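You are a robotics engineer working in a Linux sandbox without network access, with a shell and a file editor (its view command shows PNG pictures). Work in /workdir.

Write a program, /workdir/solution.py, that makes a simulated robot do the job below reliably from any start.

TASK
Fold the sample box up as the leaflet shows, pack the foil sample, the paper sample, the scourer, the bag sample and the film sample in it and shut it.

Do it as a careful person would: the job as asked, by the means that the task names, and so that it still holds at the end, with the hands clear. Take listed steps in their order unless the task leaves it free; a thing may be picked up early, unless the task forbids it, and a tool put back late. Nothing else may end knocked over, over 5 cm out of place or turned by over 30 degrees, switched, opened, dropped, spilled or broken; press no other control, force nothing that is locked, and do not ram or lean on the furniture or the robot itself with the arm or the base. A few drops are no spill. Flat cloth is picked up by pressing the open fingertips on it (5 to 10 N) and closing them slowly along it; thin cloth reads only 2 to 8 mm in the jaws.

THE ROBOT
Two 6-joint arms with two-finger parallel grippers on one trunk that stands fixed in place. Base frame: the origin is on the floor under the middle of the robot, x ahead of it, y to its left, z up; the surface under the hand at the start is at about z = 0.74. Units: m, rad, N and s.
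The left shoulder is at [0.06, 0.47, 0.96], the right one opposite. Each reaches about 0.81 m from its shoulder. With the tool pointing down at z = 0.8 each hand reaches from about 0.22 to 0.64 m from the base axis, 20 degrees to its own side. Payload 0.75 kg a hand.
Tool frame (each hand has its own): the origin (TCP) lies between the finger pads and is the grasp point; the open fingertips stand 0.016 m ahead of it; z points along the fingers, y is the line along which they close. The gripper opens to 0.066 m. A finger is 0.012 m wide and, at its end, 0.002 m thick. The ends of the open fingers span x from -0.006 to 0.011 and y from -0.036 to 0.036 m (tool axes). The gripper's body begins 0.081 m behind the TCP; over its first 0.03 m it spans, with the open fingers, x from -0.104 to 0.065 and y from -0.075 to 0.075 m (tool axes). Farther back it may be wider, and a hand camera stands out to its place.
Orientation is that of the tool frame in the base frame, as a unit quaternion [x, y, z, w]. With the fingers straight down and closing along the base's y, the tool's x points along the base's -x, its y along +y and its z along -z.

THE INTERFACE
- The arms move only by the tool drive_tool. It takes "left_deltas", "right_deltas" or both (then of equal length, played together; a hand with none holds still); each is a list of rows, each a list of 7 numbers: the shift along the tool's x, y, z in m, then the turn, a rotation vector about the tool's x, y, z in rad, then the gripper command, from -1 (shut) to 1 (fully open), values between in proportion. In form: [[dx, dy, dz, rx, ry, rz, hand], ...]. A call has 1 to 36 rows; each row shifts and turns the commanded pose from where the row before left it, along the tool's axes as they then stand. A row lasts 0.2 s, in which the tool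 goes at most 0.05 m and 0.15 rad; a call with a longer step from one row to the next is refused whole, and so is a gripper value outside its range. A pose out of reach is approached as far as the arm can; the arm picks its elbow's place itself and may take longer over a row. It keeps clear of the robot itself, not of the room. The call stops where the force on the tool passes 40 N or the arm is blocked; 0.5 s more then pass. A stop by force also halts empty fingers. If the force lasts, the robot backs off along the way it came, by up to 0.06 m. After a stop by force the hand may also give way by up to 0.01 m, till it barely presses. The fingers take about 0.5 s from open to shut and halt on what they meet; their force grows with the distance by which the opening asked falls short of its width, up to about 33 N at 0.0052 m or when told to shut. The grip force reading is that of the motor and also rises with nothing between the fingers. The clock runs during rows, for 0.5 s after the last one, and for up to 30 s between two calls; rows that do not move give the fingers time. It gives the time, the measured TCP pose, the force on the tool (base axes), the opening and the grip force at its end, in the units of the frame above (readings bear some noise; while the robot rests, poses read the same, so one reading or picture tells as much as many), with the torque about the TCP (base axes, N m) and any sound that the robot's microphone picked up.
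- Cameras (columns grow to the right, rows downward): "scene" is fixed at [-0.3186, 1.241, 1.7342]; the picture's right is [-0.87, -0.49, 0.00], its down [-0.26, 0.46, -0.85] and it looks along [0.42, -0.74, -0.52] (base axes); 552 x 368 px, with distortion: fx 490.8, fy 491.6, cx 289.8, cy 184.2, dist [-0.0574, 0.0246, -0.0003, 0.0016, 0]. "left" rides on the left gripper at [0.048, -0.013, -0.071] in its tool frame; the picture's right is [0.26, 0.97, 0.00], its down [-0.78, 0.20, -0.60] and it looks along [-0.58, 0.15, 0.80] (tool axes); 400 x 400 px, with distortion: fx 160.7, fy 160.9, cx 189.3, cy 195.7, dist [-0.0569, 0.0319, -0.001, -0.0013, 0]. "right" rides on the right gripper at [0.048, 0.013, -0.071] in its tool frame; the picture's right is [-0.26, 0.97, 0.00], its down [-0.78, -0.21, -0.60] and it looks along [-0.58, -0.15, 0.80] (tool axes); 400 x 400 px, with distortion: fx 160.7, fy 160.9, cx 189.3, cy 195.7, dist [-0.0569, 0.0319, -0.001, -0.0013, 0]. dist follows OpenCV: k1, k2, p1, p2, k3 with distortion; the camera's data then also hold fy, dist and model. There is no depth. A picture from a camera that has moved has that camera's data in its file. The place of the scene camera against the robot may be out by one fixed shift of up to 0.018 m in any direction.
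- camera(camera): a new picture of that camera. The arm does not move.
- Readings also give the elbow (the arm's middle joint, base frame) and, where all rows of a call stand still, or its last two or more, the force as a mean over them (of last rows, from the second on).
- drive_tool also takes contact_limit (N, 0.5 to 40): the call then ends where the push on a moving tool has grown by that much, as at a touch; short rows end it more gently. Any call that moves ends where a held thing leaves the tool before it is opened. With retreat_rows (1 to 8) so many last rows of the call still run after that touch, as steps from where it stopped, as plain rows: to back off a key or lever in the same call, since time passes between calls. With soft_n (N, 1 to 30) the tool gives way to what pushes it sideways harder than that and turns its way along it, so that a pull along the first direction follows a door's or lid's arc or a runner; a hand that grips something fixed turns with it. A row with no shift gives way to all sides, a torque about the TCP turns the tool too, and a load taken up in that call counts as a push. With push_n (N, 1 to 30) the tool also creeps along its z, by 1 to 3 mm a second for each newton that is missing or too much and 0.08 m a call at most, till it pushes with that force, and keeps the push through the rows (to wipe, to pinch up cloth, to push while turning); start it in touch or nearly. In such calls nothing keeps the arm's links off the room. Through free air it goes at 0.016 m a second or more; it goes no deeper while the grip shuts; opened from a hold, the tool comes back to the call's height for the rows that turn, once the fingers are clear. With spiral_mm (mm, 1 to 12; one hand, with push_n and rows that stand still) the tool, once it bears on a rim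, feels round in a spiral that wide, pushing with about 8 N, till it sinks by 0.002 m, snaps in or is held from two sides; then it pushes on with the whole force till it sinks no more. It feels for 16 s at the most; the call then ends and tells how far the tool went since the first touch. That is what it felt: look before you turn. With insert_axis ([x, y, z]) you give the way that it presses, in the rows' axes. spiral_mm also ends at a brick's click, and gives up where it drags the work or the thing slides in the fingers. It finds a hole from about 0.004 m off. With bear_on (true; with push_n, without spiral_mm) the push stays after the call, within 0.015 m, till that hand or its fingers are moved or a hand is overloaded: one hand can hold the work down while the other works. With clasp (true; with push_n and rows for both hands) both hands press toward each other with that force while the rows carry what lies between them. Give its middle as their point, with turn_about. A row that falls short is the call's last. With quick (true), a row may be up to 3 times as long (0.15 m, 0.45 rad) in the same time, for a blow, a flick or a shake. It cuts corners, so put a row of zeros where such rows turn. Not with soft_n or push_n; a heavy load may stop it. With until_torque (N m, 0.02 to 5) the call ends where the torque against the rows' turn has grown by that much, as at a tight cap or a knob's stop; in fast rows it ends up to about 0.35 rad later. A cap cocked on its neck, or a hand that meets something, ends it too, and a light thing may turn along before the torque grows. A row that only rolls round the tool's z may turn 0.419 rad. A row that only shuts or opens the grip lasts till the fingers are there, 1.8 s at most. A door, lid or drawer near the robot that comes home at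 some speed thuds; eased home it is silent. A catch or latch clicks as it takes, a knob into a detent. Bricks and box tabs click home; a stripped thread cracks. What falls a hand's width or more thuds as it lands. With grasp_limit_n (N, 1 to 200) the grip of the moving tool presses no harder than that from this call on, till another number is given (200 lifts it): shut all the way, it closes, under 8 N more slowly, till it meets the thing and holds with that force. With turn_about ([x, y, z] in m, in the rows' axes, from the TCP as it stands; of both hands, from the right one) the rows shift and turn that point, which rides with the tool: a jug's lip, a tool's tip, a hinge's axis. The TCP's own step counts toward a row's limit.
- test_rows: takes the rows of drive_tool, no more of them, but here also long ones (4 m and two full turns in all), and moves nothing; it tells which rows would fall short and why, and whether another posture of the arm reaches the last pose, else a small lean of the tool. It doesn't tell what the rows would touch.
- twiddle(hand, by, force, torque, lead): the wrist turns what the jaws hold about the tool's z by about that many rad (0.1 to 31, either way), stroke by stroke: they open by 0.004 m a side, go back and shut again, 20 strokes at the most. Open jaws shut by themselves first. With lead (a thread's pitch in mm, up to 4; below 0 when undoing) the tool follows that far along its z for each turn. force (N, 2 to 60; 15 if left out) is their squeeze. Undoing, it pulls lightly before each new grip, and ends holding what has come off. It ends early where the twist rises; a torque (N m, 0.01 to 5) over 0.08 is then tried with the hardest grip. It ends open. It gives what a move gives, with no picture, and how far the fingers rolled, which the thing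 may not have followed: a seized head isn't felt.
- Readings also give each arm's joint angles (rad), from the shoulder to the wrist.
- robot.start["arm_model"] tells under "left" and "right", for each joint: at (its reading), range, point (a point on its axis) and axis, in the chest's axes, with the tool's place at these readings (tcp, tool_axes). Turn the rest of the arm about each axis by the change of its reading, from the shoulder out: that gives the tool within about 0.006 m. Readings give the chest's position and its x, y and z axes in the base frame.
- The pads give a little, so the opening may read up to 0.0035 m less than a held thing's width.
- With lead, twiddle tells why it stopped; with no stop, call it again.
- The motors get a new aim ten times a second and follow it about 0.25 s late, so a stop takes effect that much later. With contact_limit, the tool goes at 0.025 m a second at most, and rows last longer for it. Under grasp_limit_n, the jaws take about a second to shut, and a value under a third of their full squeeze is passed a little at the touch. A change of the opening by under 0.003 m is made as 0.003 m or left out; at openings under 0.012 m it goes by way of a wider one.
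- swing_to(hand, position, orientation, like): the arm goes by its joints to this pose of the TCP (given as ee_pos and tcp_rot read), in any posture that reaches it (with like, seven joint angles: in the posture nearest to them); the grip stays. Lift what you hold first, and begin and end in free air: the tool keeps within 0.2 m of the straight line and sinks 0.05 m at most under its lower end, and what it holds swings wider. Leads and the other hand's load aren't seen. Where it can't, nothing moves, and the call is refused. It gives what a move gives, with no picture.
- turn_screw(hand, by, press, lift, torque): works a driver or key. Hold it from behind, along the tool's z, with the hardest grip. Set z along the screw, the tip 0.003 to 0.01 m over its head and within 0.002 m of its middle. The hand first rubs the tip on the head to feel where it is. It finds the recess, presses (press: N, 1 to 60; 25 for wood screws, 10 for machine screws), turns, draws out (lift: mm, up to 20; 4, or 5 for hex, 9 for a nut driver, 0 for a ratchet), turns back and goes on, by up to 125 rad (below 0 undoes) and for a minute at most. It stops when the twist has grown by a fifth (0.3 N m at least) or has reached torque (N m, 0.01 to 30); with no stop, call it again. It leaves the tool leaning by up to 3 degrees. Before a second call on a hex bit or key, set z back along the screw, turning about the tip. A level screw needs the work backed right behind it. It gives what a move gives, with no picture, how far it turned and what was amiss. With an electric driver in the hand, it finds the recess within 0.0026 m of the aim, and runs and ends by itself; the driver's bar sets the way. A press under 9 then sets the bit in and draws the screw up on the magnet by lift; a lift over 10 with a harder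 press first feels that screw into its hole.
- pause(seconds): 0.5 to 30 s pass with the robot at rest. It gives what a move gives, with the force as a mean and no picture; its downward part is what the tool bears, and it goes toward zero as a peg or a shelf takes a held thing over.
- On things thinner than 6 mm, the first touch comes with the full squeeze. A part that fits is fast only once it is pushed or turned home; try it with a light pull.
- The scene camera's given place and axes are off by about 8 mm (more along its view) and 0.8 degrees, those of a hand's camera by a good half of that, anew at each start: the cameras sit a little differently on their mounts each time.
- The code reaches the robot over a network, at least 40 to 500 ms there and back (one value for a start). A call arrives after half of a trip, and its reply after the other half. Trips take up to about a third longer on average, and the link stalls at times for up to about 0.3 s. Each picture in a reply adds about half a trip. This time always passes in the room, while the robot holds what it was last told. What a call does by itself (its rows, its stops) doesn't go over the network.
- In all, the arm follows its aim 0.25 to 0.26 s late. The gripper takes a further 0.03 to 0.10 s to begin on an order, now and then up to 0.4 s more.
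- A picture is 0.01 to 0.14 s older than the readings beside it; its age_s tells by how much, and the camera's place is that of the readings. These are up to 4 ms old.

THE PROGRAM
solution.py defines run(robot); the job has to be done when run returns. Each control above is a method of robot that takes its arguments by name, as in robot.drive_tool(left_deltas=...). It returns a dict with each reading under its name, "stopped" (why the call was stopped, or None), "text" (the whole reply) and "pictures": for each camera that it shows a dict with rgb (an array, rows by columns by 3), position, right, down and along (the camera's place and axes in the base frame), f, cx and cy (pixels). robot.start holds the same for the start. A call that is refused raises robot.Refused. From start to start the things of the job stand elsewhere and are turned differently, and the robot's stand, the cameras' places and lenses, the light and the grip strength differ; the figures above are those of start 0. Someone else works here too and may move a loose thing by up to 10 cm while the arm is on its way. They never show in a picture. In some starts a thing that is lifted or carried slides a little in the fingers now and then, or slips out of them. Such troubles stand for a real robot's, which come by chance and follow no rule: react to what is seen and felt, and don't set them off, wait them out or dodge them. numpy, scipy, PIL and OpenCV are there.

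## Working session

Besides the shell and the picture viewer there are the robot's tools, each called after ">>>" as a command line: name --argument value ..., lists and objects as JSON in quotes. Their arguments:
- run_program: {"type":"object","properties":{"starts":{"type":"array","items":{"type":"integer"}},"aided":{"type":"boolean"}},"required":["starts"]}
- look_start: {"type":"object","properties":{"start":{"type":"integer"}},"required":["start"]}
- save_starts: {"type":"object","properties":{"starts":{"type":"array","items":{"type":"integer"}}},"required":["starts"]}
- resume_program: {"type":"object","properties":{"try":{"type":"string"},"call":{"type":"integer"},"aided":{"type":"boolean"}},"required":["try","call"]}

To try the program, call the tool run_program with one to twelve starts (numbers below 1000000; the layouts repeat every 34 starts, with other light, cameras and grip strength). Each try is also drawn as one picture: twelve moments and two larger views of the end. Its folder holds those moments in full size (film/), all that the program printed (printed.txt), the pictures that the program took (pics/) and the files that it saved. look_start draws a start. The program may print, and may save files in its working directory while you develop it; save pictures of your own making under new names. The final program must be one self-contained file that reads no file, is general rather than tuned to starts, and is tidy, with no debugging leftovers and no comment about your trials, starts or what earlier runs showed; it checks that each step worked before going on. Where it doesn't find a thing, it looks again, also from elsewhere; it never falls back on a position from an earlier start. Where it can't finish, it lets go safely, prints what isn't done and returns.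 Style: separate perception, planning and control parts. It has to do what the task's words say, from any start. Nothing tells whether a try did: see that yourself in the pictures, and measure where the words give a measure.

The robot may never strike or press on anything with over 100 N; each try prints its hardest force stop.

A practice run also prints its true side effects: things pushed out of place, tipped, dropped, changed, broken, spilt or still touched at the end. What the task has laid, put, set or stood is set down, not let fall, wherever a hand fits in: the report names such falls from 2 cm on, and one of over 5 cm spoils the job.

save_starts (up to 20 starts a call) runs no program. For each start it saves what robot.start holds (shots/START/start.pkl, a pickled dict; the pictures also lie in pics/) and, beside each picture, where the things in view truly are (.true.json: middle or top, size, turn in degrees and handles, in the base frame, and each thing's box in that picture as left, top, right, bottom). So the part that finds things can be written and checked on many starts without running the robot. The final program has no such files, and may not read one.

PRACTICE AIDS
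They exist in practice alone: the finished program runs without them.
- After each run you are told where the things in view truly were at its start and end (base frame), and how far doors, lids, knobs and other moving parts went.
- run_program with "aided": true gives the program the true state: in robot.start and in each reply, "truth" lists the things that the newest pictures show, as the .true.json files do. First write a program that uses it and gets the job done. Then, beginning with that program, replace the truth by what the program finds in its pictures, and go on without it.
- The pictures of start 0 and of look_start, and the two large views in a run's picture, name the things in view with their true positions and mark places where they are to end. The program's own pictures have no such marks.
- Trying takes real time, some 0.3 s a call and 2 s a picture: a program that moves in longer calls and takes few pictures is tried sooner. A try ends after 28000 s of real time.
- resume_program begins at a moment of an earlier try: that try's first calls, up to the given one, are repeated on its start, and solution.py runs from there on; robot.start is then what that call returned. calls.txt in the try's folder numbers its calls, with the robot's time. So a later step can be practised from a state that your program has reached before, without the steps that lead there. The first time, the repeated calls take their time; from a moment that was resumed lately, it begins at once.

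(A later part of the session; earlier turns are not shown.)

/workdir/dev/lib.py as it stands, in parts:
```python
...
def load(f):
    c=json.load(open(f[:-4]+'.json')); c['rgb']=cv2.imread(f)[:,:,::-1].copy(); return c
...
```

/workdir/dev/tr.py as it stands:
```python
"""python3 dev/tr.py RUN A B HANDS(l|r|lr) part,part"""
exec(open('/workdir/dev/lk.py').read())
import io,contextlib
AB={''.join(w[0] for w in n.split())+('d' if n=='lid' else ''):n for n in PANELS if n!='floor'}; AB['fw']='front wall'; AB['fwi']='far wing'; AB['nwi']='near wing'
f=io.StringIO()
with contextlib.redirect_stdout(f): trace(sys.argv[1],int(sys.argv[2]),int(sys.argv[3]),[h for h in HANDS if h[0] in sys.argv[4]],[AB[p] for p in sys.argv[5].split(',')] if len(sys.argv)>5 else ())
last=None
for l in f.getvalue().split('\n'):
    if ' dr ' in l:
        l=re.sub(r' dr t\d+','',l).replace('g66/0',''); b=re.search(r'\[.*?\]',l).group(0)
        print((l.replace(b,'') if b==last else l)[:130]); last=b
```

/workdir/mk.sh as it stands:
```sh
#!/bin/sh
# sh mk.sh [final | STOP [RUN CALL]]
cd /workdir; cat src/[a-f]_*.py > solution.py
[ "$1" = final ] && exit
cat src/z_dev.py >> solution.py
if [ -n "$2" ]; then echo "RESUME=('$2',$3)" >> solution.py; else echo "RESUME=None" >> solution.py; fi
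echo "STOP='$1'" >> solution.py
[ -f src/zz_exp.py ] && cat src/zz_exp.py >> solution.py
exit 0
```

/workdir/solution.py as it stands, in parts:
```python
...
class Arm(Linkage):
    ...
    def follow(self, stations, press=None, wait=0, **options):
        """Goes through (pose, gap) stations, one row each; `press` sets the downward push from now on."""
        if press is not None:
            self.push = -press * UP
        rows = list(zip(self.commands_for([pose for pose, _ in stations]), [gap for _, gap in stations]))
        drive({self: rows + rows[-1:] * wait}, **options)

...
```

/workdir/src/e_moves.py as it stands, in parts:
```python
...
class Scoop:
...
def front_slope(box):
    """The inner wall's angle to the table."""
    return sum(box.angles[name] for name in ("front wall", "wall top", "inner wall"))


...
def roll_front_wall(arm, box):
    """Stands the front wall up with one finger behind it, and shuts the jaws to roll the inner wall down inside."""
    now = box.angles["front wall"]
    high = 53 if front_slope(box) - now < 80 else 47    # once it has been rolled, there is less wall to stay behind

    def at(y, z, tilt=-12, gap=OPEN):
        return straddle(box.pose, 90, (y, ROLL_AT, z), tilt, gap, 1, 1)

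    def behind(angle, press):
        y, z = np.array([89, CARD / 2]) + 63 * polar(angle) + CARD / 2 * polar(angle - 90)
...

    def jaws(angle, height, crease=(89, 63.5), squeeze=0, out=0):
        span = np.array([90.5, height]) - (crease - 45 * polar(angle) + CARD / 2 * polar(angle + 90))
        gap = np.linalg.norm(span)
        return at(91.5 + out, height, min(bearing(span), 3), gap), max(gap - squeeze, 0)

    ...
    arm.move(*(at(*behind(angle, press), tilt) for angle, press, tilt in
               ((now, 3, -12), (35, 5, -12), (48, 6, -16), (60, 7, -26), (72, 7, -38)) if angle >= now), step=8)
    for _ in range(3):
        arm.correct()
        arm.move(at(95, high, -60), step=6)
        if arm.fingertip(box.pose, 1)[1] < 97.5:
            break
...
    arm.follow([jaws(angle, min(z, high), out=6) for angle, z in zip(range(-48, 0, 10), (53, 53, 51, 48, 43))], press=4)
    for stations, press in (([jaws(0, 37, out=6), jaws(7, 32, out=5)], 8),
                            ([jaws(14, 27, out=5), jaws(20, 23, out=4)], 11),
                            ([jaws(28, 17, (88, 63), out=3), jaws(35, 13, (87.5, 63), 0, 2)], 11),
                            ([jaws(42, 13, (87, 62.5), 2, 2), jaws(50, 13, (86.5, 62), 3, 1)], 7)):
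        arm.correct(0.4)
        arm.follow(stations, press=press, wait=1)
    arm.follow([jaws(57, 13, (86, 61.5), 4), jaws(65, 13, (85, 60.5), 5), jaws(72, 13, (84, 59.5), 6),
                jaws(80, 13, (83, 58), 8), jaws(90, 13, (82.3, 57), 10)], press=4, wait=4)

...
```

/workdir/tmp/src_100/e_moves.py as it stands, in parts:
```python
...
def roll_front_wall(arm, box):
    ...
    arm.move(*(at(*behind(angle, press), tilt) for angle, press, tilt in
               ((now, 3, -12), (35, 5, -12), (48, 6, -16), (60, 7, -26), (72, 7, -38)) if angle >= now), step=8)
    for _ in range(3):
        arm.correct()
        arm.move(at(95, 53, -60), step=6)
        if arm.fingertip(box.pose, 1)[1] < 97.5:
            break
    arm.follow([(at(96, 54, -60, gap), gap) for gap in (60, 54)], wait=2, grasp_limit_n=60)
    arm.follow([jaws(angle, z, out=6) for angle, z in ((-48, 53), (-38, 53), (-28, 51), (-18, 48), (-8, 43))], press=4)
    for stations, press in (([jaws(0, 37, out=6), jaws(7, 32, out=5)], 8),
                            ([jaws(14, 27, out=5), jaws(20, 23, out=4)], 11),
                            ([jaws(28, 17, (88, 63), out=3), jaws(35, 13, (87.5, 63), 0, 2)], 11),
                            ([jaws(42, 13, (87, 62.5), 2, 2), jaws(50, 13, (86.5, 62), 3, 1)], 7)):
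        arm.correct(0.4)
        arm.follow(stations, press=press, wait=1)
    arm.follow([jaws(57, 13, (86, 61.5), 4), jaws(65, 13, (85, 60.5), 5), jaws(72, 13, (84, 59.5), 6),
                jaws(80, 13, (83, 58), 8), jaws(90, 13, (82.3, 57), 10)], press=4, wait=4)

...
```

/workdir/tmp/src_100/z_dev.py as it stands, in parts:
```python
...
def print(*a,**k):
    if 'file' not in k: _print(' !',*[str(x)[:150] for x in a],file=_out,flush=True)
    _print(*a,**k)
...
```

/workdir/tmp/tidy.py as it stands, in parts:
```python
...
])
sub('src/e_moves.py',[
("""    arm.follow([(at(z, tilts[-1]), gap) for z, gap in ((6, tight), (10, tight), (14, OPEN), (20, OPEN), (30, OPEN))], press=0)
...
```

```bash
cd /workdir && python3 - <<'E'
def sub(f,a,b):
    s=open(f).read(); assert s.count(a)==1,(f,a); open(f,'w').write(s.replace(a,b))
m='src/e_moves.py'
sub(m,'''    high = 53 if front_slope(box) - now < 80 else 47    # once it has been rolled, there is less wall to stay behind
''','''    # A wall that has been rolled before is lower and gives more: the finger has to be lower and further in.
    high, play = (53, 6) if front_slope(box) - now < 80 else (49, 2)
''')
sub(m,'''        span = np.array([90.5, height]) - (crease''','''        height, out = min(height, high), min(out, play)
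        span = np.array([90.5, height]) - (crease''')
sub(m,'''    arm.follow([jaws(angle, min(z, high), out=6) for angle, z in zip(range(-48, 0, 10), (53, 53, 51, 48, 43))], press=4)
''','''    arm.follow([jaws(angle, z, out=6) for angle, z in ((-48, 53), (-38, 53), (-28, 51), (-18, 48), (-8, 43))], press=4)
''')
E
sed -n '/^def roll_front_wall/,/^def latch/p' src/e_moves.py; awk 'length>120{print FILENAME": "FNR}' src/[a-f]_*.py; cp tmp/zz_exp.py src/; sh mk.sh 'place the box for its lid'; rm src/zz_exp.py; python3 -m py_compile solution.py && echo ok; grep -n "^RESUME\|^STOP" solution.py
```

```text
def roll_front_wall(arm, box):
    """Stands the front wall up with one finger behind it, and shuts the jaws to roll the inner wall down inside."""
    now = box.angles["front wall"]
    # A wall that has been rolled before is lower and gives more: the finger has to be lower and further in.
    high, play = (53, 6) if front_slope(box) - now < 80 else (49, 2)

    def at(y, z, tilt=-12, gap=OPEN):
        return straddle(box.pose, 90, (y, ROLL_AT, z), tilt, gap, 1, 1)

    def behind(angle, press):
        y, z = np.array([89, CARD / 2]) + 63 * polar(angle) + CARD / 2 * polar(angle - 90)
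        return y - 11 * min(0.21, cos(angle) / sin(angle)) - press, np.clip(z - 11, 2, high)

    def jaws(angle, height, crease=(89, 63.5), squeeze=0, out=0):
        height, out = min(height, high), min(out, play)
        span = np.array([90.5, height]) - (crease - 45 * polar(angle) + CARD / 2 * polar(angle + 90))
        gap = np.linalg.norm(span)
        return at(91.5 + out, height, min(bearing(span), 3), gap), max(gap - squeeze, 0)

    y, z = behind(now, -12)
    arm.swing(at(y + 18, 105))
    arm.move(at(y + 18, 95), at(y + 14, z + 30), at(y, z), gap=OPEN)
    arm.correct()
    arm.move(*(at(*behind(angle, press), tilt) for angle, press, tilt in
               ((now, 3, -12), (35, 5, -12), (48, 6, -16), (60, 7, -26), (72, 7, -38)) if angle >= now), step=8)
    for _ in range(3):
        arm.correct()
        arm.move(at(95, high, -60), step=6)
        if arm.fingertip(box.pose, 1)[1] < 97.5:
            break
    arm.follow([(at(96, high + 1, -60, gap), gap) for gap in (60, 54)], wait=2, grasp_limit_n=60)
    arm.follow([jaws(angle, z, out=6) for angle, z in ((-48, 53), (-38, 53), (-28, 51), (-18, 48), (-8, 43))], press=4)
    for stations, press in (([jaws(0, 37, out=6), jaws(7, 32, out=5)], 8),
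                            ([jaws(14, 27, out=5), jaws(20, 23, out=4)], 11),
                            ([jaws(28, 17, (88, 63), out=3), jaws(35, 13, (87.5, 63), 0, 2)], 11),
                            ([jaws(42, 13, (87, 62.5), 2, 2), jaws(50, 13, (86.5, 62), 3, 1)], 7)):
        arm.correct(0.4)
        arm.follow(stations, press=press, wait=1)
    arm.follow([jaws(57, 13, (86, 61.5), 4), jaws(65, 13, (85, 60.5), 5), jaws(72, 13, (84, 59.5), 6),
                jaws(80, 13, (83, 58), 8), jaws(90, 13, (82.3, 57), 10)], press=4, wait=4)


def latch_front_wall(pincher, presser, box):
ok
2150:RESUME=None
2151:STOP='place the box for its lid'
```

>>> run_program --starts '[250,253,266,269,275,279]' --aided true

```text
start 250: the program ran to its end; ended at 742 s after 459 calls; force stops 0; side effects: none; picture: runs/107_start250/film.png
truly, at the start (base frame, m): sample box middle [0.381, 0.021, 0.741], turned 178.0 degrees; foil sample middle [0.408, 0.361, 0.751], turned -145.0 degrees; sample box inside top [0.381, 0.02, 0.743], turned 178.0 degrees; paper sample middle [0.596, 0.328, 0.751], turned -147.0 degrees; scourer middle [0.441, -0.547, 0.751], turned -35.0 degrees; bag sample middle [0.327, -0.404, 0.753], turned -16.0 degrees; film sample middle [0.508, -0.361, 0.753], turned 31.0 degrees; sample box front wall middle [0.384, 0.138, 0.741], turned to -0.0 degrees (shut 90.0, open 0.0); sample box wall top middle [0.385, 0.169, 0.741], turned to -0.0 degrees (shut 90.0, open 0.0); sample box right side middle [0.245, 0.025, 0.741], turned to 0.0 degrees (shut 90.0, open 0.0); sample box right front ear middle [0.248, 0.14, 0.741], turned to -0.0 degrees (shut 90.0, open 0.0); sample box inner wall middle [0.386, 0.199, 0.741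], turned to -0.0 degrees (shut 90.0, open 0.0); sample box lid flap middle [0.372, -0.314, 0.741], turned to 0.0 degrees (shut 90.0, open 0.0); sample box lid middle [0.375, -0.207, 0.741], turned to 0.0 degrees (shut 90.0, open 0.0); sample box back wall middle [0.378, -0.095, 0.741], turned to -0.0 degrees (shut 90.0, open 0.0); sample box left side middle [0.518, 0.018, 0.741], turned to 0.0 degrees (shut 90.0, open 0.0)
truly, at the end (base frame, m): sample box middle [0.419, 0.015, 0.741], turned 175.0 degrees; foil sample middle [0.408, 0.361, 0.751], turned -145.0 degrees; sample box inside top [0.419, 0.013, 0.743], turned 175.0 degrees; paper sample middle [0.596, 0.328, 0.751], turned -147.0 degrees; scourer middle [0.441, -0.547, 0.751], turned -35.0 degrees; bag sample middle [0.327, -0.404, 0.753], turned -16.0 degrees; film sample middle [0.509, -0.427, 0.753], turned 29.0 degrees; sample box wall top middle [0.426, 0.101, 0.797], turned to 82.2 degrees (shut 90.0, open 0.0); sample box front wall middle [0.426, 0.104, 0.769], turned to 89.5 degrees (shut 90.0, open 0.0); sample box inner wall middle [0.425, 0.097, 0.77], turned to 96.9 degrees (shut 90.0, open 0.0); sample box lid flap middle [0.391, -0.319, 0.742], turned to 0.0 degrees (shut 90.0, open 0.0); sample box lid middle [0.4, -0.212, 0.741], turned to 0.0 degrees (shut 90.0, open 0.0); sample box right lid wing middle [0.274, -0.206, 0.742], turned to 0.4 degrees (shut 90.0, open 0.0); sample box right side middle [0.31, 0.024, 0.769], turned to 88.9 degrees (shut 90.0, open 0.0); sample box left side middle [0.527, 0.006, 0.769], turned to 91.0 degrees (shut 90.0, open 0.0); sample box left lid wing middle [0.525, -0.226, 0.742], turned to 0.0 degrees (shut 90.0, open 0.0)
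truly, parts that move: sample box front wall turns from 90 (shut) to 0 (open) degrees: -0 at the start, -0.1 to 90.6 on the way, 89.5 at the end; sample box wall top turns from 90 (shut) to 0 (open) degrees: -0 at the start, -0.5 to 82.5 on the way, 82.2 at the end; sample box right side turns from 90 (shut) to 0 (open) degrees: 0 at the start, 0 to 160.1 on the way, 88.9 at the end; sample box right front ear turns from 90 (shut) to 0 (open) degrees: -0 at the start, -72.3 to 168.9 on the way, 89.6 at the end; sample box inner wall turns from 90 (shut) to 0 (open) degrees: -0 at the start, -0.1 to 133.8 on the way, 96.9 at the end; sample box lid flap turns from 90 (shut) to 0 (open) degrees: 0 at the start, 0 to 0 on the way, 0 at the end; sample box lid turns from 90 (shut) to 0 (open) degrees: 0 at the start, -0.1 to 0 on the way, 0 at the end; sample box back wall turns from 90 (shut) to 0 (open) degrees: -0 at the start, -0 to 1.2 on the way, -0 at the end

start 253: the program ran to its end; ended at 1028 s after 534 calls; force stops 1, the hardest at 40 N; side effects: none; picture: runs/107_start253/film.png
truly, at the start (base frame, m): sample box middle [0.39, -0.017, 0.741], turned -172.0 degrees; foil sample middle [0.363, 0.282, 0.751], turned 112.0 degrees; sample box inside top [0.39, -0.018, 0.743], turned -172.0 degrees; paper sample middle [0.535, 0.269, 0.751], turned -98.0 degrees; scourer middle [0.428, -0.535, 0.751], turned -169.0 degrees; bag sample middle [0.275, -0.499, 0.753], turned 28.0 degrees; film sample middle [0.598, -0.445, 0.753], turned 9.0 degrees; sample box front wall middle [0.372, 0.099, 0.741], turned to -0.0 degrees (shut 90.0, open 0.0); sample box wall top middle [0.368, 0.129, 0.741], turned to -0.0 degrees (shut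 90.0, open 0.0); sample box right side middle [0.254, -0.037, 0.741], turned to 0.0 degrees (shut 90.0, open 0.0); sample box right front ear middle [0.238, 0.077, 0.741], turned to -0.0 degrees (shut 90.0, open 0.0); sample box inner wall middle [0.363, 0.159, 0.741], turned to -0.0 degrees (shut 90.0, open 0.0); sample box back wall middle [0.407, -0.132, 0.741], turned to -0.0 degrees (shut 90.0, open 0.0); sample box left side middle [0.525, 0.004, 0.741], turned to 0.0 degrees (shut 90.0, open 0.0); sample box left front ear middle [0.508, 0.117, 0.741], turned to -0.0 degrees (shut 90.0, open 0.0); sample box right back ear middle [0.272, -0.151, 0.741], turned to 0.0 degrees (shut 90.0, open 0.0)
truly, at the end (base frame, m): sample box middle [0.418, 0.016, 0.742], turned 178.0 degrees; foil sample middle [0.378, 0.389, 0.751], turned 0.0 degrees; sample box inside top [0.418, 0.014, 0.743], turned 178.0 degrees; paper sample middle [0.478, 0.343, 0.751], turned -90.0 degrees; scourer middle [0.428, -0.535, 0.751], turned -169.0 degrees; bag sample middle [0.275, -0.499, 0.753], turned 28.0 degrees; film sample middle [0.598, -0.445, 0.753], turned 9.0 degrees; sample box wall top middle [0.422, 0.102, 0.797], turned to 85.5 degrees (shut 90.0, open 0.0); sample box front wall middle [0.422, 0.105, 0.769], turned to 89.5 degrees (shut 90.0, open 0.0); sample box inner wall middle [0.422, 0.098, 0.77], turned to 93.8 degrees (shut 90.0, open 0.0); sample box lid flap middle [0.405, -0.319, 0.742], turned to 0.0 degrees (shut 90.0, open 0.0); sample box lid middle [0.409, -0.212, 0.741], turned to -0.0 degrees (shut 90.0, open 0.0); sample box right lid wing middle [0.283, -0.21, 0.742], turned to 0.6 degrees (shut 90.0, open 0.0); sample box left side middle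 [0.527, 0.012, 0.769], turned to 91.4 degrees (shut 90.0, open 0.0); sample box right side middle [0.31, 0.021, 0.769], turned to 90.4 degrees (shut 90.0, open 0.0); sample box left lid wing middle [0.535, -0.22, 0.742], turned to 0.1 degrees (shut 90.0, open 0.0)
truly, parts that move: sample box front wall turns from 90 (shut) to 0 (open) degrees: -0 at the start, -0.1 to 90.5 on the way, 89.5 at the end; sample box wall top turns from 90 (shut) to 0 (open) degrees: -0 at the start, -0.3 to 86.1 on the way, 85.5 at the end; sample box right side turns from 90 (shut) to 0 (open) degrees: 0 at the start, 0 to 160.1 on the way, 90.4 at the end; sample box right front ear turns from 90 (shut) to 0 (open) degrees: -0 at the start, -72.3 to 172 on the way, 89.6 at the end; sample box inner wall turns from 90 (shut) to 0 (open) degrees: -0 at the start, -0.2 to 122.5 on the way, 93.8 at the end; sample box back wall turns from 90 (shut) to 0 (open) degrees: -0 at the start, -1 to 0.9 on the way, 0.9 at the end; sample box left side turns from 90 (shut) to 0 (open) degrees: 0 at the start, 0 to 159.4 on the way, 91.4 at the end; sample box left front ear turns from 90 (shut) to 0 (open) degrees: -0 at the start, -72.4 to 172 on the way, 89.6 at the end
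Backing off: stopped in row 5 (right hand): the force on the tool passed its limit at 40 N (the readings are from after the stop); the commanded pose is now the measured one

start 266: the program ran to its end; ended at 779 s after 560 calls; force stops 0; side effects: none; picture: runs/107_start266/film.png
truly, at the start (base frame, m): sample box middle [0.464, 0.006, 0.741], turned -174.0 degrees; foil sample middle [0.378, 0.435, 0.751], turned -142.0 degrees; sample box inside top [0.464, 0.004, 0.743], turned -174.0 degrees; paper sample middle [0.643, 0.258, 0.751], turned -123.0 degrees; scourer middle [0.389, -0.558, 0.751], turned 47.0 degrees; bag sample middle [0.336, -0.359, 0.753], turned -26.0 degrees; film sample middle [0.513, -0.401, 0.753], turned 9.0 degrees; sample box right front ear middle [0.316, 0.106, 0.741], turned to -0.0 degrees (shut 90.0, open 0.0); sample box front wall middle [0.452, 0.122, 0.741], turned to -0.0 degrees (shut 90.0, open 0.0); sample box wall top middle [0.449, 0.153, 0.741], turned to -0.0 degrees (shut 90.0, open 0.0); sample box right side middle [0.328, -0.008, 0.741], turned to 0.0 degrees (shut 90.0, open 0.0); sample box inner wall middle [0.446, 0.183, 0.741], turned to -0.0 degrees (shut 90.0, open 0.0); sample box right lid wing middle [0.362, -0.238, 0.741], turned to 0.0 degrees (shut 90.0, open 0.0); sample box right back ear middle [0.34, -0.123, 0.741], turned to 0.0 degrees (shut 90.0, open 0.0); sample box lid middle [0.487, -0.221, 0.741], turned to 0.0 degrees (shut 90.0, open 0.0); sample box lid flap middle [0.498, -0.328, 0.741], turned to 0.0 degrees (shut 90.0, open 0.0)
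truly, at the end (base frame, m): sample box middle [0.415, 0.017, 0.742], turned 176.0 degrees; foil sample middle [0.378, 0.435, 0.751], turned -142.0 degrees; sample box inside top [0.415, 0.016, 0.743], turned 176.0 degrees; paper sample middle [0.484, 0.348, 0.751], turned -120.0 degrees; scourer middle [0.389, -0.558, 0.751], turned 47.0 degrees; bag sample middle [0.395, -0.453, 0.753], turned -30.0 degrees; film sample middle [0.513, -0.401, 0.753], turned 9.0 degrees; sample box wall top middle [0.421, 0.103, 0.797], turned to 83.4 degrees (shut 90.0, open 0.0); sample box front wall middle [0.421, 0.106, 0.769], turned to 89.5 degrees (shut 90.0, open 0.0); sample box inner wall middle [0.421, 0.099, 0.77], turned to 95.8 degrees (shut 90.0, open 0.0); sample box lid flap middle [0.391, -0.317, 0.742], turned to 0.0 degrees (shut 90.0, open 0.0); sample box lid middle [0.398, -0.21, 0.741], turned to 0.0 degrees (shut 90.0, open 0.0); sample box right lid wing middle [0.272, -0.205, 0.742], turned to 0.0 degrees (shut 90.0, open 0.0); sample box right side middle [0.306, 0.025, 0.769], turned to 89.0 degrees (shut 90.0, open 0.0); sample box left side middle [0.524, 0.009, 0.769], turned to 89.7 degrees (shut 90.0, open 0.0); sample box left lid wing middle [0.524, -0.223, 0.742], turned to 0.1 degrees (shut 90.0, open 0.0)
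truly, parts that move: sample box right front ear turns from 90 (shut) to 0 (open) degrees: -0 at the start, -71.1 to 172 on the way, 89.6 at the end; sample box front wall turns from 90 (shut) to 0 (open) degrees: -0 at the start, -0.1 to 90.6 on the way, 89.5 at the end; sample box wall top turns from 90 (shut) to 0 (open) degrees: -0 at the start, -0.5 to 83.4 on the way, 83.4 at the end; sample box right side turns from 90 (shut) to 0 (open) degrees: 0 at the start, 0 to 159.8 on the way, 89 at the end; sample box inner wall turns from 90 (shut) to 0 (open) degrees: -0 at the start, -0.1 to 132 on the way, 95.8 at the end; sample box right lid wing turns from 90 (shut) to 0 (open) degrees: 0 at the start, 0 to 0.1 on the way, 0 at the end; sample box right back ear turns from 90 (shut) to 0 (open) degrees: 0 at the start, -71.1 to 172 on the way, 91.4 at the end; sample box lid turns from 90 (shut) to 0 (open) degrees: 0 at the start, 0 to 0 on the way, 0 at the end

start 269: the program ran to its end; ended at 822 s after 506 calls; force stops 1, the hardest at 40 N; side effects: none; picture: runs/107_start269/film.png
truly, at the start (base frame, m): sample box middle [0.391, 0.066, 0.741], turned -166.0 degrees; foil sample middle [0.386, 0.408, 0.751], turned 75.0 degrees; sample box inside top [0.391, 0.065, 0.743], turned -166.0 degrees; paper sample middle [0.607, 0.36, 0.751], turned -158.0 degrees; scourer middle [0.576, -0.427, 0.751], turned -3.0 degrees; bag sample middle [0.317, -0.397, 0.753], turned -2.0 degrees; film sample middle [0.656, -0.329, 0.753], turned 14.0 degrees; sample box front wall middle [0.362, 0.18, 0.741], turned to -0.0 degrees (shut 90.0, open 0.0); sample box wall top middle [0.355, 0.21, 0.741], turned to -0.0 degrees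 (shut 90.0, open 0.0); sample box inner wall middle [0.347, 0.239, 0.741], turned to -0.0 degrees (shut 90.0, open 0.0); sample box left front ear middle [0.495, 0.211, 0.741], turned to -0.0 degrees (shut 90.0, open 0.0); sample box right front ear middle [0.23, 0.145, 0.741], turned to -0.0 degrees (shut 90.0, open 0.0); sample box left side middle [0.523, 0.1, 0.741], turned to 0.0 degrees (shut 90.0, open 0.0); sample box right side middle [0.258, 0.033, 0.741], turned to 0.0 degrees (shut 90.0, open 0.0); sample box right lid wing middle [0.325, -0.189, 0.741], turned to 0.0 degrees (shut 90.0, open 0.0); sample box right back ear middle [0.286, -0.079, 0.741], turned to 0.0 degrees (shut 90.0, open 0.0)
truly, at the end (base frame, m): sample box middle [0.424, 0.017, 0.742], turned 176.0 degrees; sample box inside top [0.424, 0.015, 0.743], turned 176.0 degrees; paper sample middle [0.607, 0.36, 0.751], turned -158.0 degrees; scourer middle [0.576, -0.427, 0.751], turned -3.0 degrees; bag sample middle [0.317, -0.397, 0.753], turned -2.0 degrees; film sample middle [0.656, -0.329, 0.753], turned 14.0 degrees; sample box wall top middle [0.43, 0.102, 0.797], turned to 82.2 degrees (shut 90.0, open 0.0); sample box front wall middle [0.43, 0.106, 0.769], turned to 89.5 degrees (shut 90.0, open 0.0); sample box inner wall middle [0.43, 0.099, 0.77], turned to 97.0 degrees (shut 90.0, open 0.0); sample box lid flap middle [0.403, -0.318, 0.742], turned to 0.0 degrees (shut 90.0, open 0.0); sample box lid middle [0.41, -0.211, 0.741], turned to -0.0 degrees (shut 90.0, open 0.0); sample box right lid wing middle [0.284, -0.206, 0.742], turned to 0.7 degrees (shut 90.0, open 0.0); sample box right side middle [0.315, 0.024, 0.769], turned to 88.9 degrees (shut 90.0,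 open 0.0); sample box left side middle [0.533, 0.01, 0.769], turned to 90.4 degrees (shut 90.0, open 0.0); sample box left lid wing middle [0.535, -0.223, 0.742], turned to 0.1 degrees (shut 90.0, open 0.0); sample box back wall middle [0.417, -0.1, 0.741], turned to -0.0 degrees (shut 90.0, open 0.0)
truly, parts that move: sample box front wall turns from 90 (shut) to 0 (open) degrees: -0 at the start, -0.1 to 90.5 on the way, 89.5 at the end; sample box wall top turns from 90 (shut) to 0 (open) degrees: -0 at the start, -0.6 to 82.6 on the way, 82.2 at the end; sample box inner wall turns from 90 (shut) to 0 (open) degrees: -0 at the start, -0.1 to 132 on the way, 97 at the end; sample box left front ear turns from 90 (shut) to 0 (open) degrees: -0 at the start, -66.3 to 172 on the way, 89.6 at the end; sample box right front ear turns from 90 (shut) to 0 (open) degrees: -0 at the start, -27.7 to 172 on the way, 89.6 at the end; sample box left side turns from 90 (shut) to 0 (open) degrees: 0 at the start, 0 to 158.1 on the way, 90.4 at the end; sample box right side turns from 90 (shut) to 0 (open) degrees: 0 at the start, 0 to 147.1 on the way, 88.9 at the end; sample box right lid wing turns from 90 (shut) to 0 (open) degrees: 0 at the start, 0 to 0.7 on the way, 0.7 at the end
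Backing off: stopped in row 3 (left hand): the force on the tool passed its limit at 40 N (the readings are from after the stop); the commanded pose is now the measured one

start 275: the program ran to its end; ended at 765 s after 530 calls; force stops 0; side effects: none; picture: runs/107_start275/film.png
truly, at the start (base frame, m): sample box middle [0.34, -0.067, 0.741], turned 172.0 degrees; foil sample middle [0.304, 0.271, 0.751], turned 126.0 degrees; sample box inside top [0.34, -0.069, 0.743], turned 172.0 degrees; paper sample middle [0.644, 0.222, 0.751], turned -25.0 degrees; scourer middle [0.477, -0.569, 0.751], turned 58.0 degrees; bag sample middle [0.275, -0.479, 0.753], turned -17.0 degrees; film sample middle [0.516, -0.475, 0.753], turned -4.0 degrees; sample box left lid wing middle [0.434, -0.314, 0.741], turned to 0.0 degrees (shut 90.0, open 0.0); sample box front wall middle [0.356, 0.049, 0.741], turned to -0.0 degrees (shut 90.0, open 0.0); sample box right front ear middle [0.22, 0.065, 0.741], turned to -0.0 degrees (shut 90.0, open 0.0); sample box right side middle [0.205, -0.049, 0.741], turned to 0.0 degrees (shut 90.0, open 0.0); sample box wall top middle [0.36, 0.079, 0.741], turned to -0.0 degrees (shut 90.0, open 0.0); sample box lid middle [0.309, -0.293, 0.741], turned to 0.0 degrees (shut 90.0, open 0.0); sample box lid flap middle [0.295, -0.399, 0.741], turned to 0.0 degrees (shut 90.0, open 0.0); sample box inner wall middle [0.364, 0.109, 0.741], turned to -0.0 degrees (shut 90.0, open 0.0); sample box left back ear middle [0.46, -0.2, 0.741], turned to 0.0 degrees (shut 90.0, open 0.0)
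truly, at the end (base frame, m): sample box middle [0.416, 0.015, 0.742], turned 176.0 degrees; foil sample middle [0.379, 0.371, 0.751], turned -1.0 degrees; sample box inside top [0.416, 0.013, 0.743], turned 176.0 degrees; paper sample middle [0.462, 0.295, 0.751], turned 179.0 degrees; scourer middle [0.477, -0.569, 0.751], turned 58.0 degrees; bag sample middle [0.275, -0.479, 0.753], turned -17.0 degrees; film sample middle [0.516, -0.475, 0.753], turned -4.0 degrees; sample box wall top middle [0.422, 0.101, 0.797], turned to 82.5 degrees (shut 90.0, open 0.0); sample box front wall middle [0.422, 0.104, 0.769], turned to 89.5 degrees (shut 90.0, open 0.0); sample box inner wall middle [0.421, 0.097, 0.77], turned to 96.7 degrees (shut 90.0, open 0.0); sample box lid flap middle [0.396, -0.32, 0.742], turned to 0.0 degrees (shut 90.0, open 0.0); sample box lid middle [0.402, -0.213, 0.741], turned to 0.0 degrees (shut 90.0, open 0.0); sample box right lid wing middle [0.276, -0.208, 0.742], turned to 0.2 degrees (shut 90.0, open 0.0); sample box right side middle [0.307, 0.022, 0.769], turned to 89.1 degrees (shut 90.0, open 0.0); sample box left side middle [0.525, 0.008, 0.769], turned to 89.2 degrees (shut 90.0, open 0.0); sample box left lid wing middle [0.528, -0.224, 0.742], turned to 0.3 degrees (shut 90.0, open 0.0)
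truly, parts that move: sample box left lid wing turns from 90 (shut) to 0 (open) degrees: 0 at the start, 0 to 0.3 on the way, 0.3 at the end; sample box front wall turns from 90 (shut) to 0 (open) degrees: -0 at the start, -0.1 to 90.6 on the way, 89.5 at the end; sample box right front ear turns from 90 (shut) to 0 (open) degrees: -0 at the start, -73.8 to 172 on the way, 89.6 at the end; sample box right side turns from 90 (shut) to 0 (open) degrees: 0 at the start, 0 to 159.8 on the way, 89.1 at the end; sample box wall top turns from 90 (shut) to 0 (open) degrees: -0 at the start, -0.8 to 83.7 on the way, 82.5 at the end; sample box lid turns from 90 (shut) to 0 (open) degrees: 0 at the start, 0 to 0.1 on the way, 0 at the end; sample box lid flap turns from 90 (shut) to 0 (open) degrees: 0 at the start, 0 to 0 on the way, 0 at the end; sample box inner wall turns from 90 (shut) to 0 (open) degrees: -0 at the start, -0.1 to 130.1 on the way, 96.7 at the end

start 279: the program ran to its end; ended at 944 s after 557 calls; force stops 1, the hardest at 40 N; side effects: none; picture: runs/107_start279/film.png
truly, at the start (base frame, m): sample box middle [0.383, 0.061, 0.741], turned 167.0 degrees; foil sample middle [0.421, 0.372, 0.751], turned -85.0 degrees; sample box inside top [0.382, 0.06, 0.743], turned 167.0 degrees; paper sample middle [0.558, 0.312, 0.751], turned 82.0 degrees; scourer middle [0.537, -0.557, 0.751], turned -163.0 degrees; bag sample middle [0.354, -0.336, 0.753], turned 14.0 degrees; film sample middle [0.502, -0.405, 0.753], turned 7.0 degrees; sample box right side middle [0.249, 0.092, 0.741], turned to 0.0 degrees (shut 90.0, open 0.0); sample box front wall middle [0.409, 0.175, 0.741], turned to -0.0 degrees (shut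 90.0, open 0.0); sample box lid flap middle [0.307, -0.265, 0.741], turned to 0.0 degrees (shut 90.0, open 0.0); sample box right front ear middle [0.275, 0.204, 0.741], turned to -0.0 degrees (shut 90.0, open 0.0); sample box wall top middle [0.416, 0.205, 0.741], turned to -0.0 degrees (shut 90.0, open 0.0); sample box left lid wing middle [0.454, -0.193, 0.741], turned to 0.0 degrees (shut 90.0, open 0.0); sample box lid middle [0.331, -0.161, 0.741], turned to 0.0 degrees (shut 90.0, open 0.0); sample box back wall middle [0.356, -0.053, 0.741], turned to -0.0 degrees (shut 90.0, open 0.0); sample box inner wall middle [0.422, 0.235, 0.741], turned to -0.0 degrees (shut 90.0, open 0.0)
truly, at the end (base frame, m): sample box middle [0.422, 0.014, 0.742], turned 177.0 degrees; foil sample middle [0.421, 0.372, 0.751], turned -85.0 degrees; sample box inside top [0.422, 0.013, 0.743], turned 177.0 degrees; paper sample middle [0.512, 0.357, 0.751], turned 90.0 degrees; scourer middle [0.537, -0.557, 0.751], turned -163.0 degrees; bag sample middle [0.385, -0.482, 0.753], turned 0.0 degrees; film sample middle [0.502, -0.405, 0.753], turned 7.0 degrees; sample box wall top middle [0.427, 0.1, 0.797], turned to 82.9 degrees (shut 90.0, open 0.0); sample box front wall middle [0.427, 0.103, 0.769], turned to 89.5 degrees (shut 90.0, open 0.0); sample box inner wall middle [0.426, 0.096, 0.77], turned to 96.3 degrees (shut 90.0, open 0.0); sample box lid flap middle [0.404, -0.321, 0.742], turned to 0.0 degrees (shut 90.0, open 0.0); sample box lid middle [0.409, -0.214, 0.741], turned to 0.0 degrees (shut 90.0, open 0.0); sample box right lid wing middle [0.283, -0.21, 0.742], turned to 0.0 degrees (shut 90.0, open 0.0); sample box left side middle [0.531, 0.008, 0.769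], turned to 89.3 degrees (shut 90.0, open 0.0); sample box right side middle [0.313, 0.02, 0.769], turned to 89.2 degrees (shut 90.0, open 0.0); sample box left lid wing middle [0.535, -0.224, 0.742], turned to 0.1 degrees (shut 90.0, open 0.0)
truly, parts that move: sample box right side turns from 90 (shut) to 0 (open) degrees: 0 at the start, 0 to 159.9 on the way, 89.2 at the end; sample box front wall turns from 90 (shut) to 0 (open) degrees: -0 at the start, -0.1 to 90.6 on the way, 89.5 at the end; sample box lid flap turns from 90 (shut) to 0 (open) degrees: 0 at the start, 0 to 0 on the way, 0 at the end; sample box right front ear turns from 90 (shut) to 0 (open) degrees: -0 at the start, -72.2 to 172 on the way, 89.6 at the end; sample box wall top turns from 90 (shut) to 0 (open) degrees: -0 at the start, -0 to 82.9 on the way, 82.9 at the end; sample box left lid wing turns from 90 (shut) to 0 (open) degrees: 0 at the start, 0 to 0.1 on the way, 0.1 at the end; sample box lid turns from 90 (shut) to 0 (open) degrees: 0 at the start, -0.1 to 0 on the way, 0 at the end; sample box back wall turns from 90 (shut) to 0 (open) degrees: -0 at the start, -0.1 to 0.4 on the way, 0 at the end
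Backing off: stopped in row 3 (left hand): the force on the tool passed its limit at 40 N (the readings are from after the stop); the commanded pose is now the measured one
```

```bash
cd /workdir; python3 tmp/rolls.py 107; for s in 253 269 279; do echo == $s; grep -B4 -A4 "STOP.*force" runs/107_start$s/out.txt | grep -v "Backing off" | cut -c1-120; done
```

```text
107 250 346 fw20 wt1 ears 92 90  | 97,58 fw83 s140 | 97,44 fw80 s169 | 98,30 fw80 s188 | 95,22 fw82 s199 | 93,13 fw85 s212 ok
107 250 381 fw52 wt34 ears 90 90  | 99,51 fw80 s190 | 100,37 fw76 s186 | 98,31 fw74 s184 | 96,21 fw77 s200 | 93,18 fw78 s203 ok
107 250 428 fw51 wt32 ears 90 88  | 97,51 fw81 s190 | 97,37 fw78 s187 | 97,30 fw75 s185 | 96,20 fw77 s200 ok
107 253 424 fw20 wt1 ears 93 93  | 95,57 fw84 s142 | 96,45 fw81 s168 | 97,31 fw79 s186 | 95,21 fw80 s199 | 92,16 fw81 s205 ok
107 253 457 fw52 wt34 ears 90 90  | 98,50 fw81 s186 | 98,39 fw77 s183 | 97,28 fw74 s187 | 93,21 fw76 s199 | 92,18 fw78 s202 ok
107 253 504 fw51 wt32 ears 90 89  | 97,55 fw82 s186 | 98,38 fw76 s180 | 97,29 fw74 s186 | 95,20 fw76 s198 | 93,18 fw77 s200 ok
107 266 441 fw18 wt1 ears 92 89  | 95,57 fw84 s140 | 95,46 fw81 s167 | 97,32 fw78 s185 | 92,27 fw83 s191 | 94,9 fw88 s220 ok
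107 266 478 fw52 wt34 ears 90 89  | 93,53 fw86 s192 | 97,36 fw79 s185 | 95,31 fw79 s185 | 91,26 fw86 s196 ok
107 266 527 fw51 wt33 ears 90 88  | 98,46 fw80 s186 | 98,33 fw75 s182 | 96,31 fw77 s185 | 92,26 fw84 s193 | 90,18 fw87 s209 ok
107 269 388 fw20 wt1 ears 92 90  | 96,57 fw85 s145 | 97,44 fw82 s169 | 97,29 fw82 s188 | 94,23 fw84 s198 | 92,10 fw86 s214 ok
107 269 423 fw52 wt34 ears 90 88  | 98,50 fw81 s190 | 98,38 fw79 s187 | 96,29 fw79 s188 | 95,19 fw78 s201 ok
107 269 472 fw51 wt33 ears 90 88  | 97,49 fw82 s191 | 97,38 fw80 s188 | 96,30 fw78 s187 | 96,16 fw82 s205 ok
107 275 391 fw20 wt1 ears 89 89  | 94,57 fw85 s142 | 96,45 fw82 s166 | 97,28 fw80 s187 | 94,20 fw82 s198 | 91,12 fw85 s211 ok
107 275 451 fw51 wt32 ears 90 89  | 97,51 fw82 s190 | 98,36 fw76 s184 | 97,28 fw75 s185 | 95,21 fw77 s198 | 92,15 fw80 s206 ok
107 275 500 fw51 wt32 ears 89 88  | 97,50 fw81 s189 | 98,37 fw76 s184 | 96,28 fw76 s188 | 94,21 fw78 s197 | 91,14 fw80 s206 ok
107 279 395 fw20 wt1 ears 90 92  | 94,55 fw83 s140 | 95,45 fw81 s168 | 95,31 fw79 s185 | 93,20 fw83 s202 ok
107 279 432 fw52 wt34 ears 90 90  | 93,56 fw83 s190 | 91,56 fw85 s192 | 86,56 fw90 s197 | 87,56 fw91 s198 STOP
107 279 483 fw51 wt34 ears 90 92  | 94,52 fw84 s191 | 95,39 fw80 s186 | 95,30 fw78 s187 | 92,19 fw80 s202 | 91,12 fw82 s211 ok
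107 279 530 fw51 wt33 ears 89 89  | 92,55 fw84 s191 | 96,36 fw78 s184 | 97,30 fw73 s185 | 93,20 fw78 s199 | 91,16 fw79 s205 ok
== 253
  #160 t306 [330.0, 18.5, 2.8] e(3 2 -0.2) a0.98 fs=90/88 ffe=76/76
  #165 STOP stopped in row 5 (left hand): the held thing left the tool; the commanded pose is now the measured one
  #171 t326 [329.5, 19.6, 3.1] e(2 3 0.1) a0.98 fs=91/89 ffe=96/93
  #181 t342 [329.3, 18.8, 3.1] e(2 2 0.1) a0.99 fbe=-35/-36
  #186 STOP stopped in row 5 (right hand): the force on the tool passed its limit at 40 N (the readings are from after t
  #201 t379 [338.4, 20.1, 5.2] e(2 2 0.2) a0.99 fs=90/89 fbe=-16/-15
  #206 t387 [338.4, 20.5, 5.2] e(2 2 0.2) a0.99 
  #217 t407 [334.9, 24.2, 0.9] e(2 2 -0.1) a0.98 
== 269
  #190 t298 [327.2, 24.0, 3.1] e(-4 3 0.1) a0.99 
  #201 t316 [410.1, 27.8, -2.3] e(-4 3 -0.3) a0.99 
7 #201 t316 fold up the near side
  #218 t343 [415.7, 26.9, -3.2] e(-4 3 -0.2) a0.99 ns=11/12
  #228 STOP stopped in row 3 (left hand): the force on the tool passed its limit at 40 N (the readings are from after th
  #243 t385 [426.9, 21.7, -5.5] e(-3 3 -0.5) a0.97 ns=78/80 nfe=9/-10 nbe=-0/-10
  #257 t409 [426.0, 20.6, -5.6] e(-3 3 -0.6) a0.97 ns=81/83 nfe=-15/-11 nbe=-3/-11
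8 #257 t409 fold in the near ears
== 279
  #398 STOP stopped in row 3 (left hand): the held thing left the tool; the commanded pose is now the measured one
  #402 STOP stopped in row 3 (left hand): the held thing left the tool; the commanded pose is now the measured one
  weak latch
  #423 t721 [429.4, 16.8, -4.8] e(-6 6 0.2) a0.98 fw=54/52 iw=74/73
  #435 STOP stopped in row 3 (left hand): the force on the tool passed its limit at 40 N (the readings are from after th
  #450 t766 [432.3, 15.1, -5.7] e(-6 3 0.3) a0.96 fw=51/52 iw=73/73
  #455 t773 [432.8, 15.5, -5.9] e(-5 4 0.1) a0.96 
  #466 t791 [421.8, 27.3, -3.9] e(-5 4 0.1) a0.96 
```

```bash
cd /workdir && python3 dev/tr.py 107_start253 181 188 r fs,fbe | cut -c1-140; echo; python3 dev/tr.py 107_start269 222 229 l ns | cut -c1-140; echo; python3 - <<'E'
import pickle,glob,re,numpy as np
rows=[]
for d in sorted(glob.glob('/workdir/runs/10[4-7]_*')):
    log=pickle.load(open(d+'/log.pkl','rb'))
    for i,(n,c,k,r,T) in enumerate(log):
        for h in ('left','right'):
            R=k.get(h+'_deltas')
            if R and k.get('grasp_limit_n')==30 and len(R)==4 and R[0][6]==-1:
                name=[e for e in T if e.endswith(' ear') and -60<T[e]['now']<-5 and abs(T[e]['now']-log[min(i+2,len(log)-1)][4][e]['now'])>15]
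                F=[np.linalg.norm(log[j][3][h+'_ft_force']) for j in (i-1,i,i+1,i+2) if h+'_ft_force' in log[j][3]]
                rows.append((h,name[0] if name else '?',d[14:],F,r[h+'_finger_gap']*1000))
for key in sorted({r[:2] for r in rows}):
    A=[r for r in rows if r[:2]==key and len(r[3])==4]
    if A: print(key,len(A),np.percentile([r[3] for r in A],[50,100],axis=0).round().tolist())
E
```

```text
183 [330 19 3.0]  r(132 -121 62)g40/0 F(-22 -24 1) 89 -36 
184   r(133 -118 38)g40/0 F(6 6 6) 89 -36 
185 [331 20 4.0]  r(127 -124 34)g6/32 F(15 16 9) 81 -20 
186 [338 19 5.0]  r(112 -125 39)g2/32 F(-25 -27 -0) 89 -3 stopped in row 5 (right hand): the force on the tool passed its limit at
187 [339 20 5.0]  r(111 -125 39)g2/32 F(-21 -22 -0) 89 -3 
188   r(111 -125 39)g2/32 F(-17 -18 0) 89 -3 

222 [417 28 -3.0]  l(-75 299 214) F(10 -6 -0) 12 
224 [416 28 -3.0]  l(-138 45 30) F(3 -4 5) 12 
225   l(-140 45 5) F(3 -5 6) 12 
226 [419 25 -4.0]  l(-118 44 29) F(-22 20 7) 40 
227 [420 25 -4.0]  l(-44 46 35) F(-17 14 8) 138 
228 [420 24 -4.0]  l(-40 46 31) F(3 -4 3) 146 stopped in row 3 (left hand): the force on the tool passed its limit at 40 N (the re
229   l(-40 46 32) F(-8 9 0) 145 

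('left', 'left front ear') 26 [[7.0, 10.0, 25.0, 21.0], [9.0, 17.0, 29.0, 28.0]]
('left', 'right front ear') 26 [[7.0, 8.0, 10.0, 13.0], [8.0, 12.0, 19.0, 19.0]]
('right', 'left back ear') 27 [[8.0, 12.0, 30.0, 24.0], [11.0, 28.0, 37.0, 33.0]]
('right', 'right back ear') 26 [[7.0, 9.0, 13.0, 16.0], [9.0, 13.0, 22.0, 23.0]]
```

```bash
cd /workdir; ls; ls src; sh mk.sh final; wc solution.py; python3 -m py_compile solution.py && echo ok; grep -n -i -E "truth|pickle|open\(|debug|sabot|dev|start [0-9]|trial" solution.py | head -30
```

```text
__pycache__
dev
mk.sh
pics
rep.sh
runs
shots
solution.py
src
start0
tmp
a_geometry.py
b_models.py
c_perception.py
d_planning.py
e_control.py
e_moves.py
e_moves2.py
f_job.py
z_dev.py
 2067 12003 98993 solution.py
ok
539:                  key=lambda trial: cover(trial) - abs(trial.angles[name] - expected))
```

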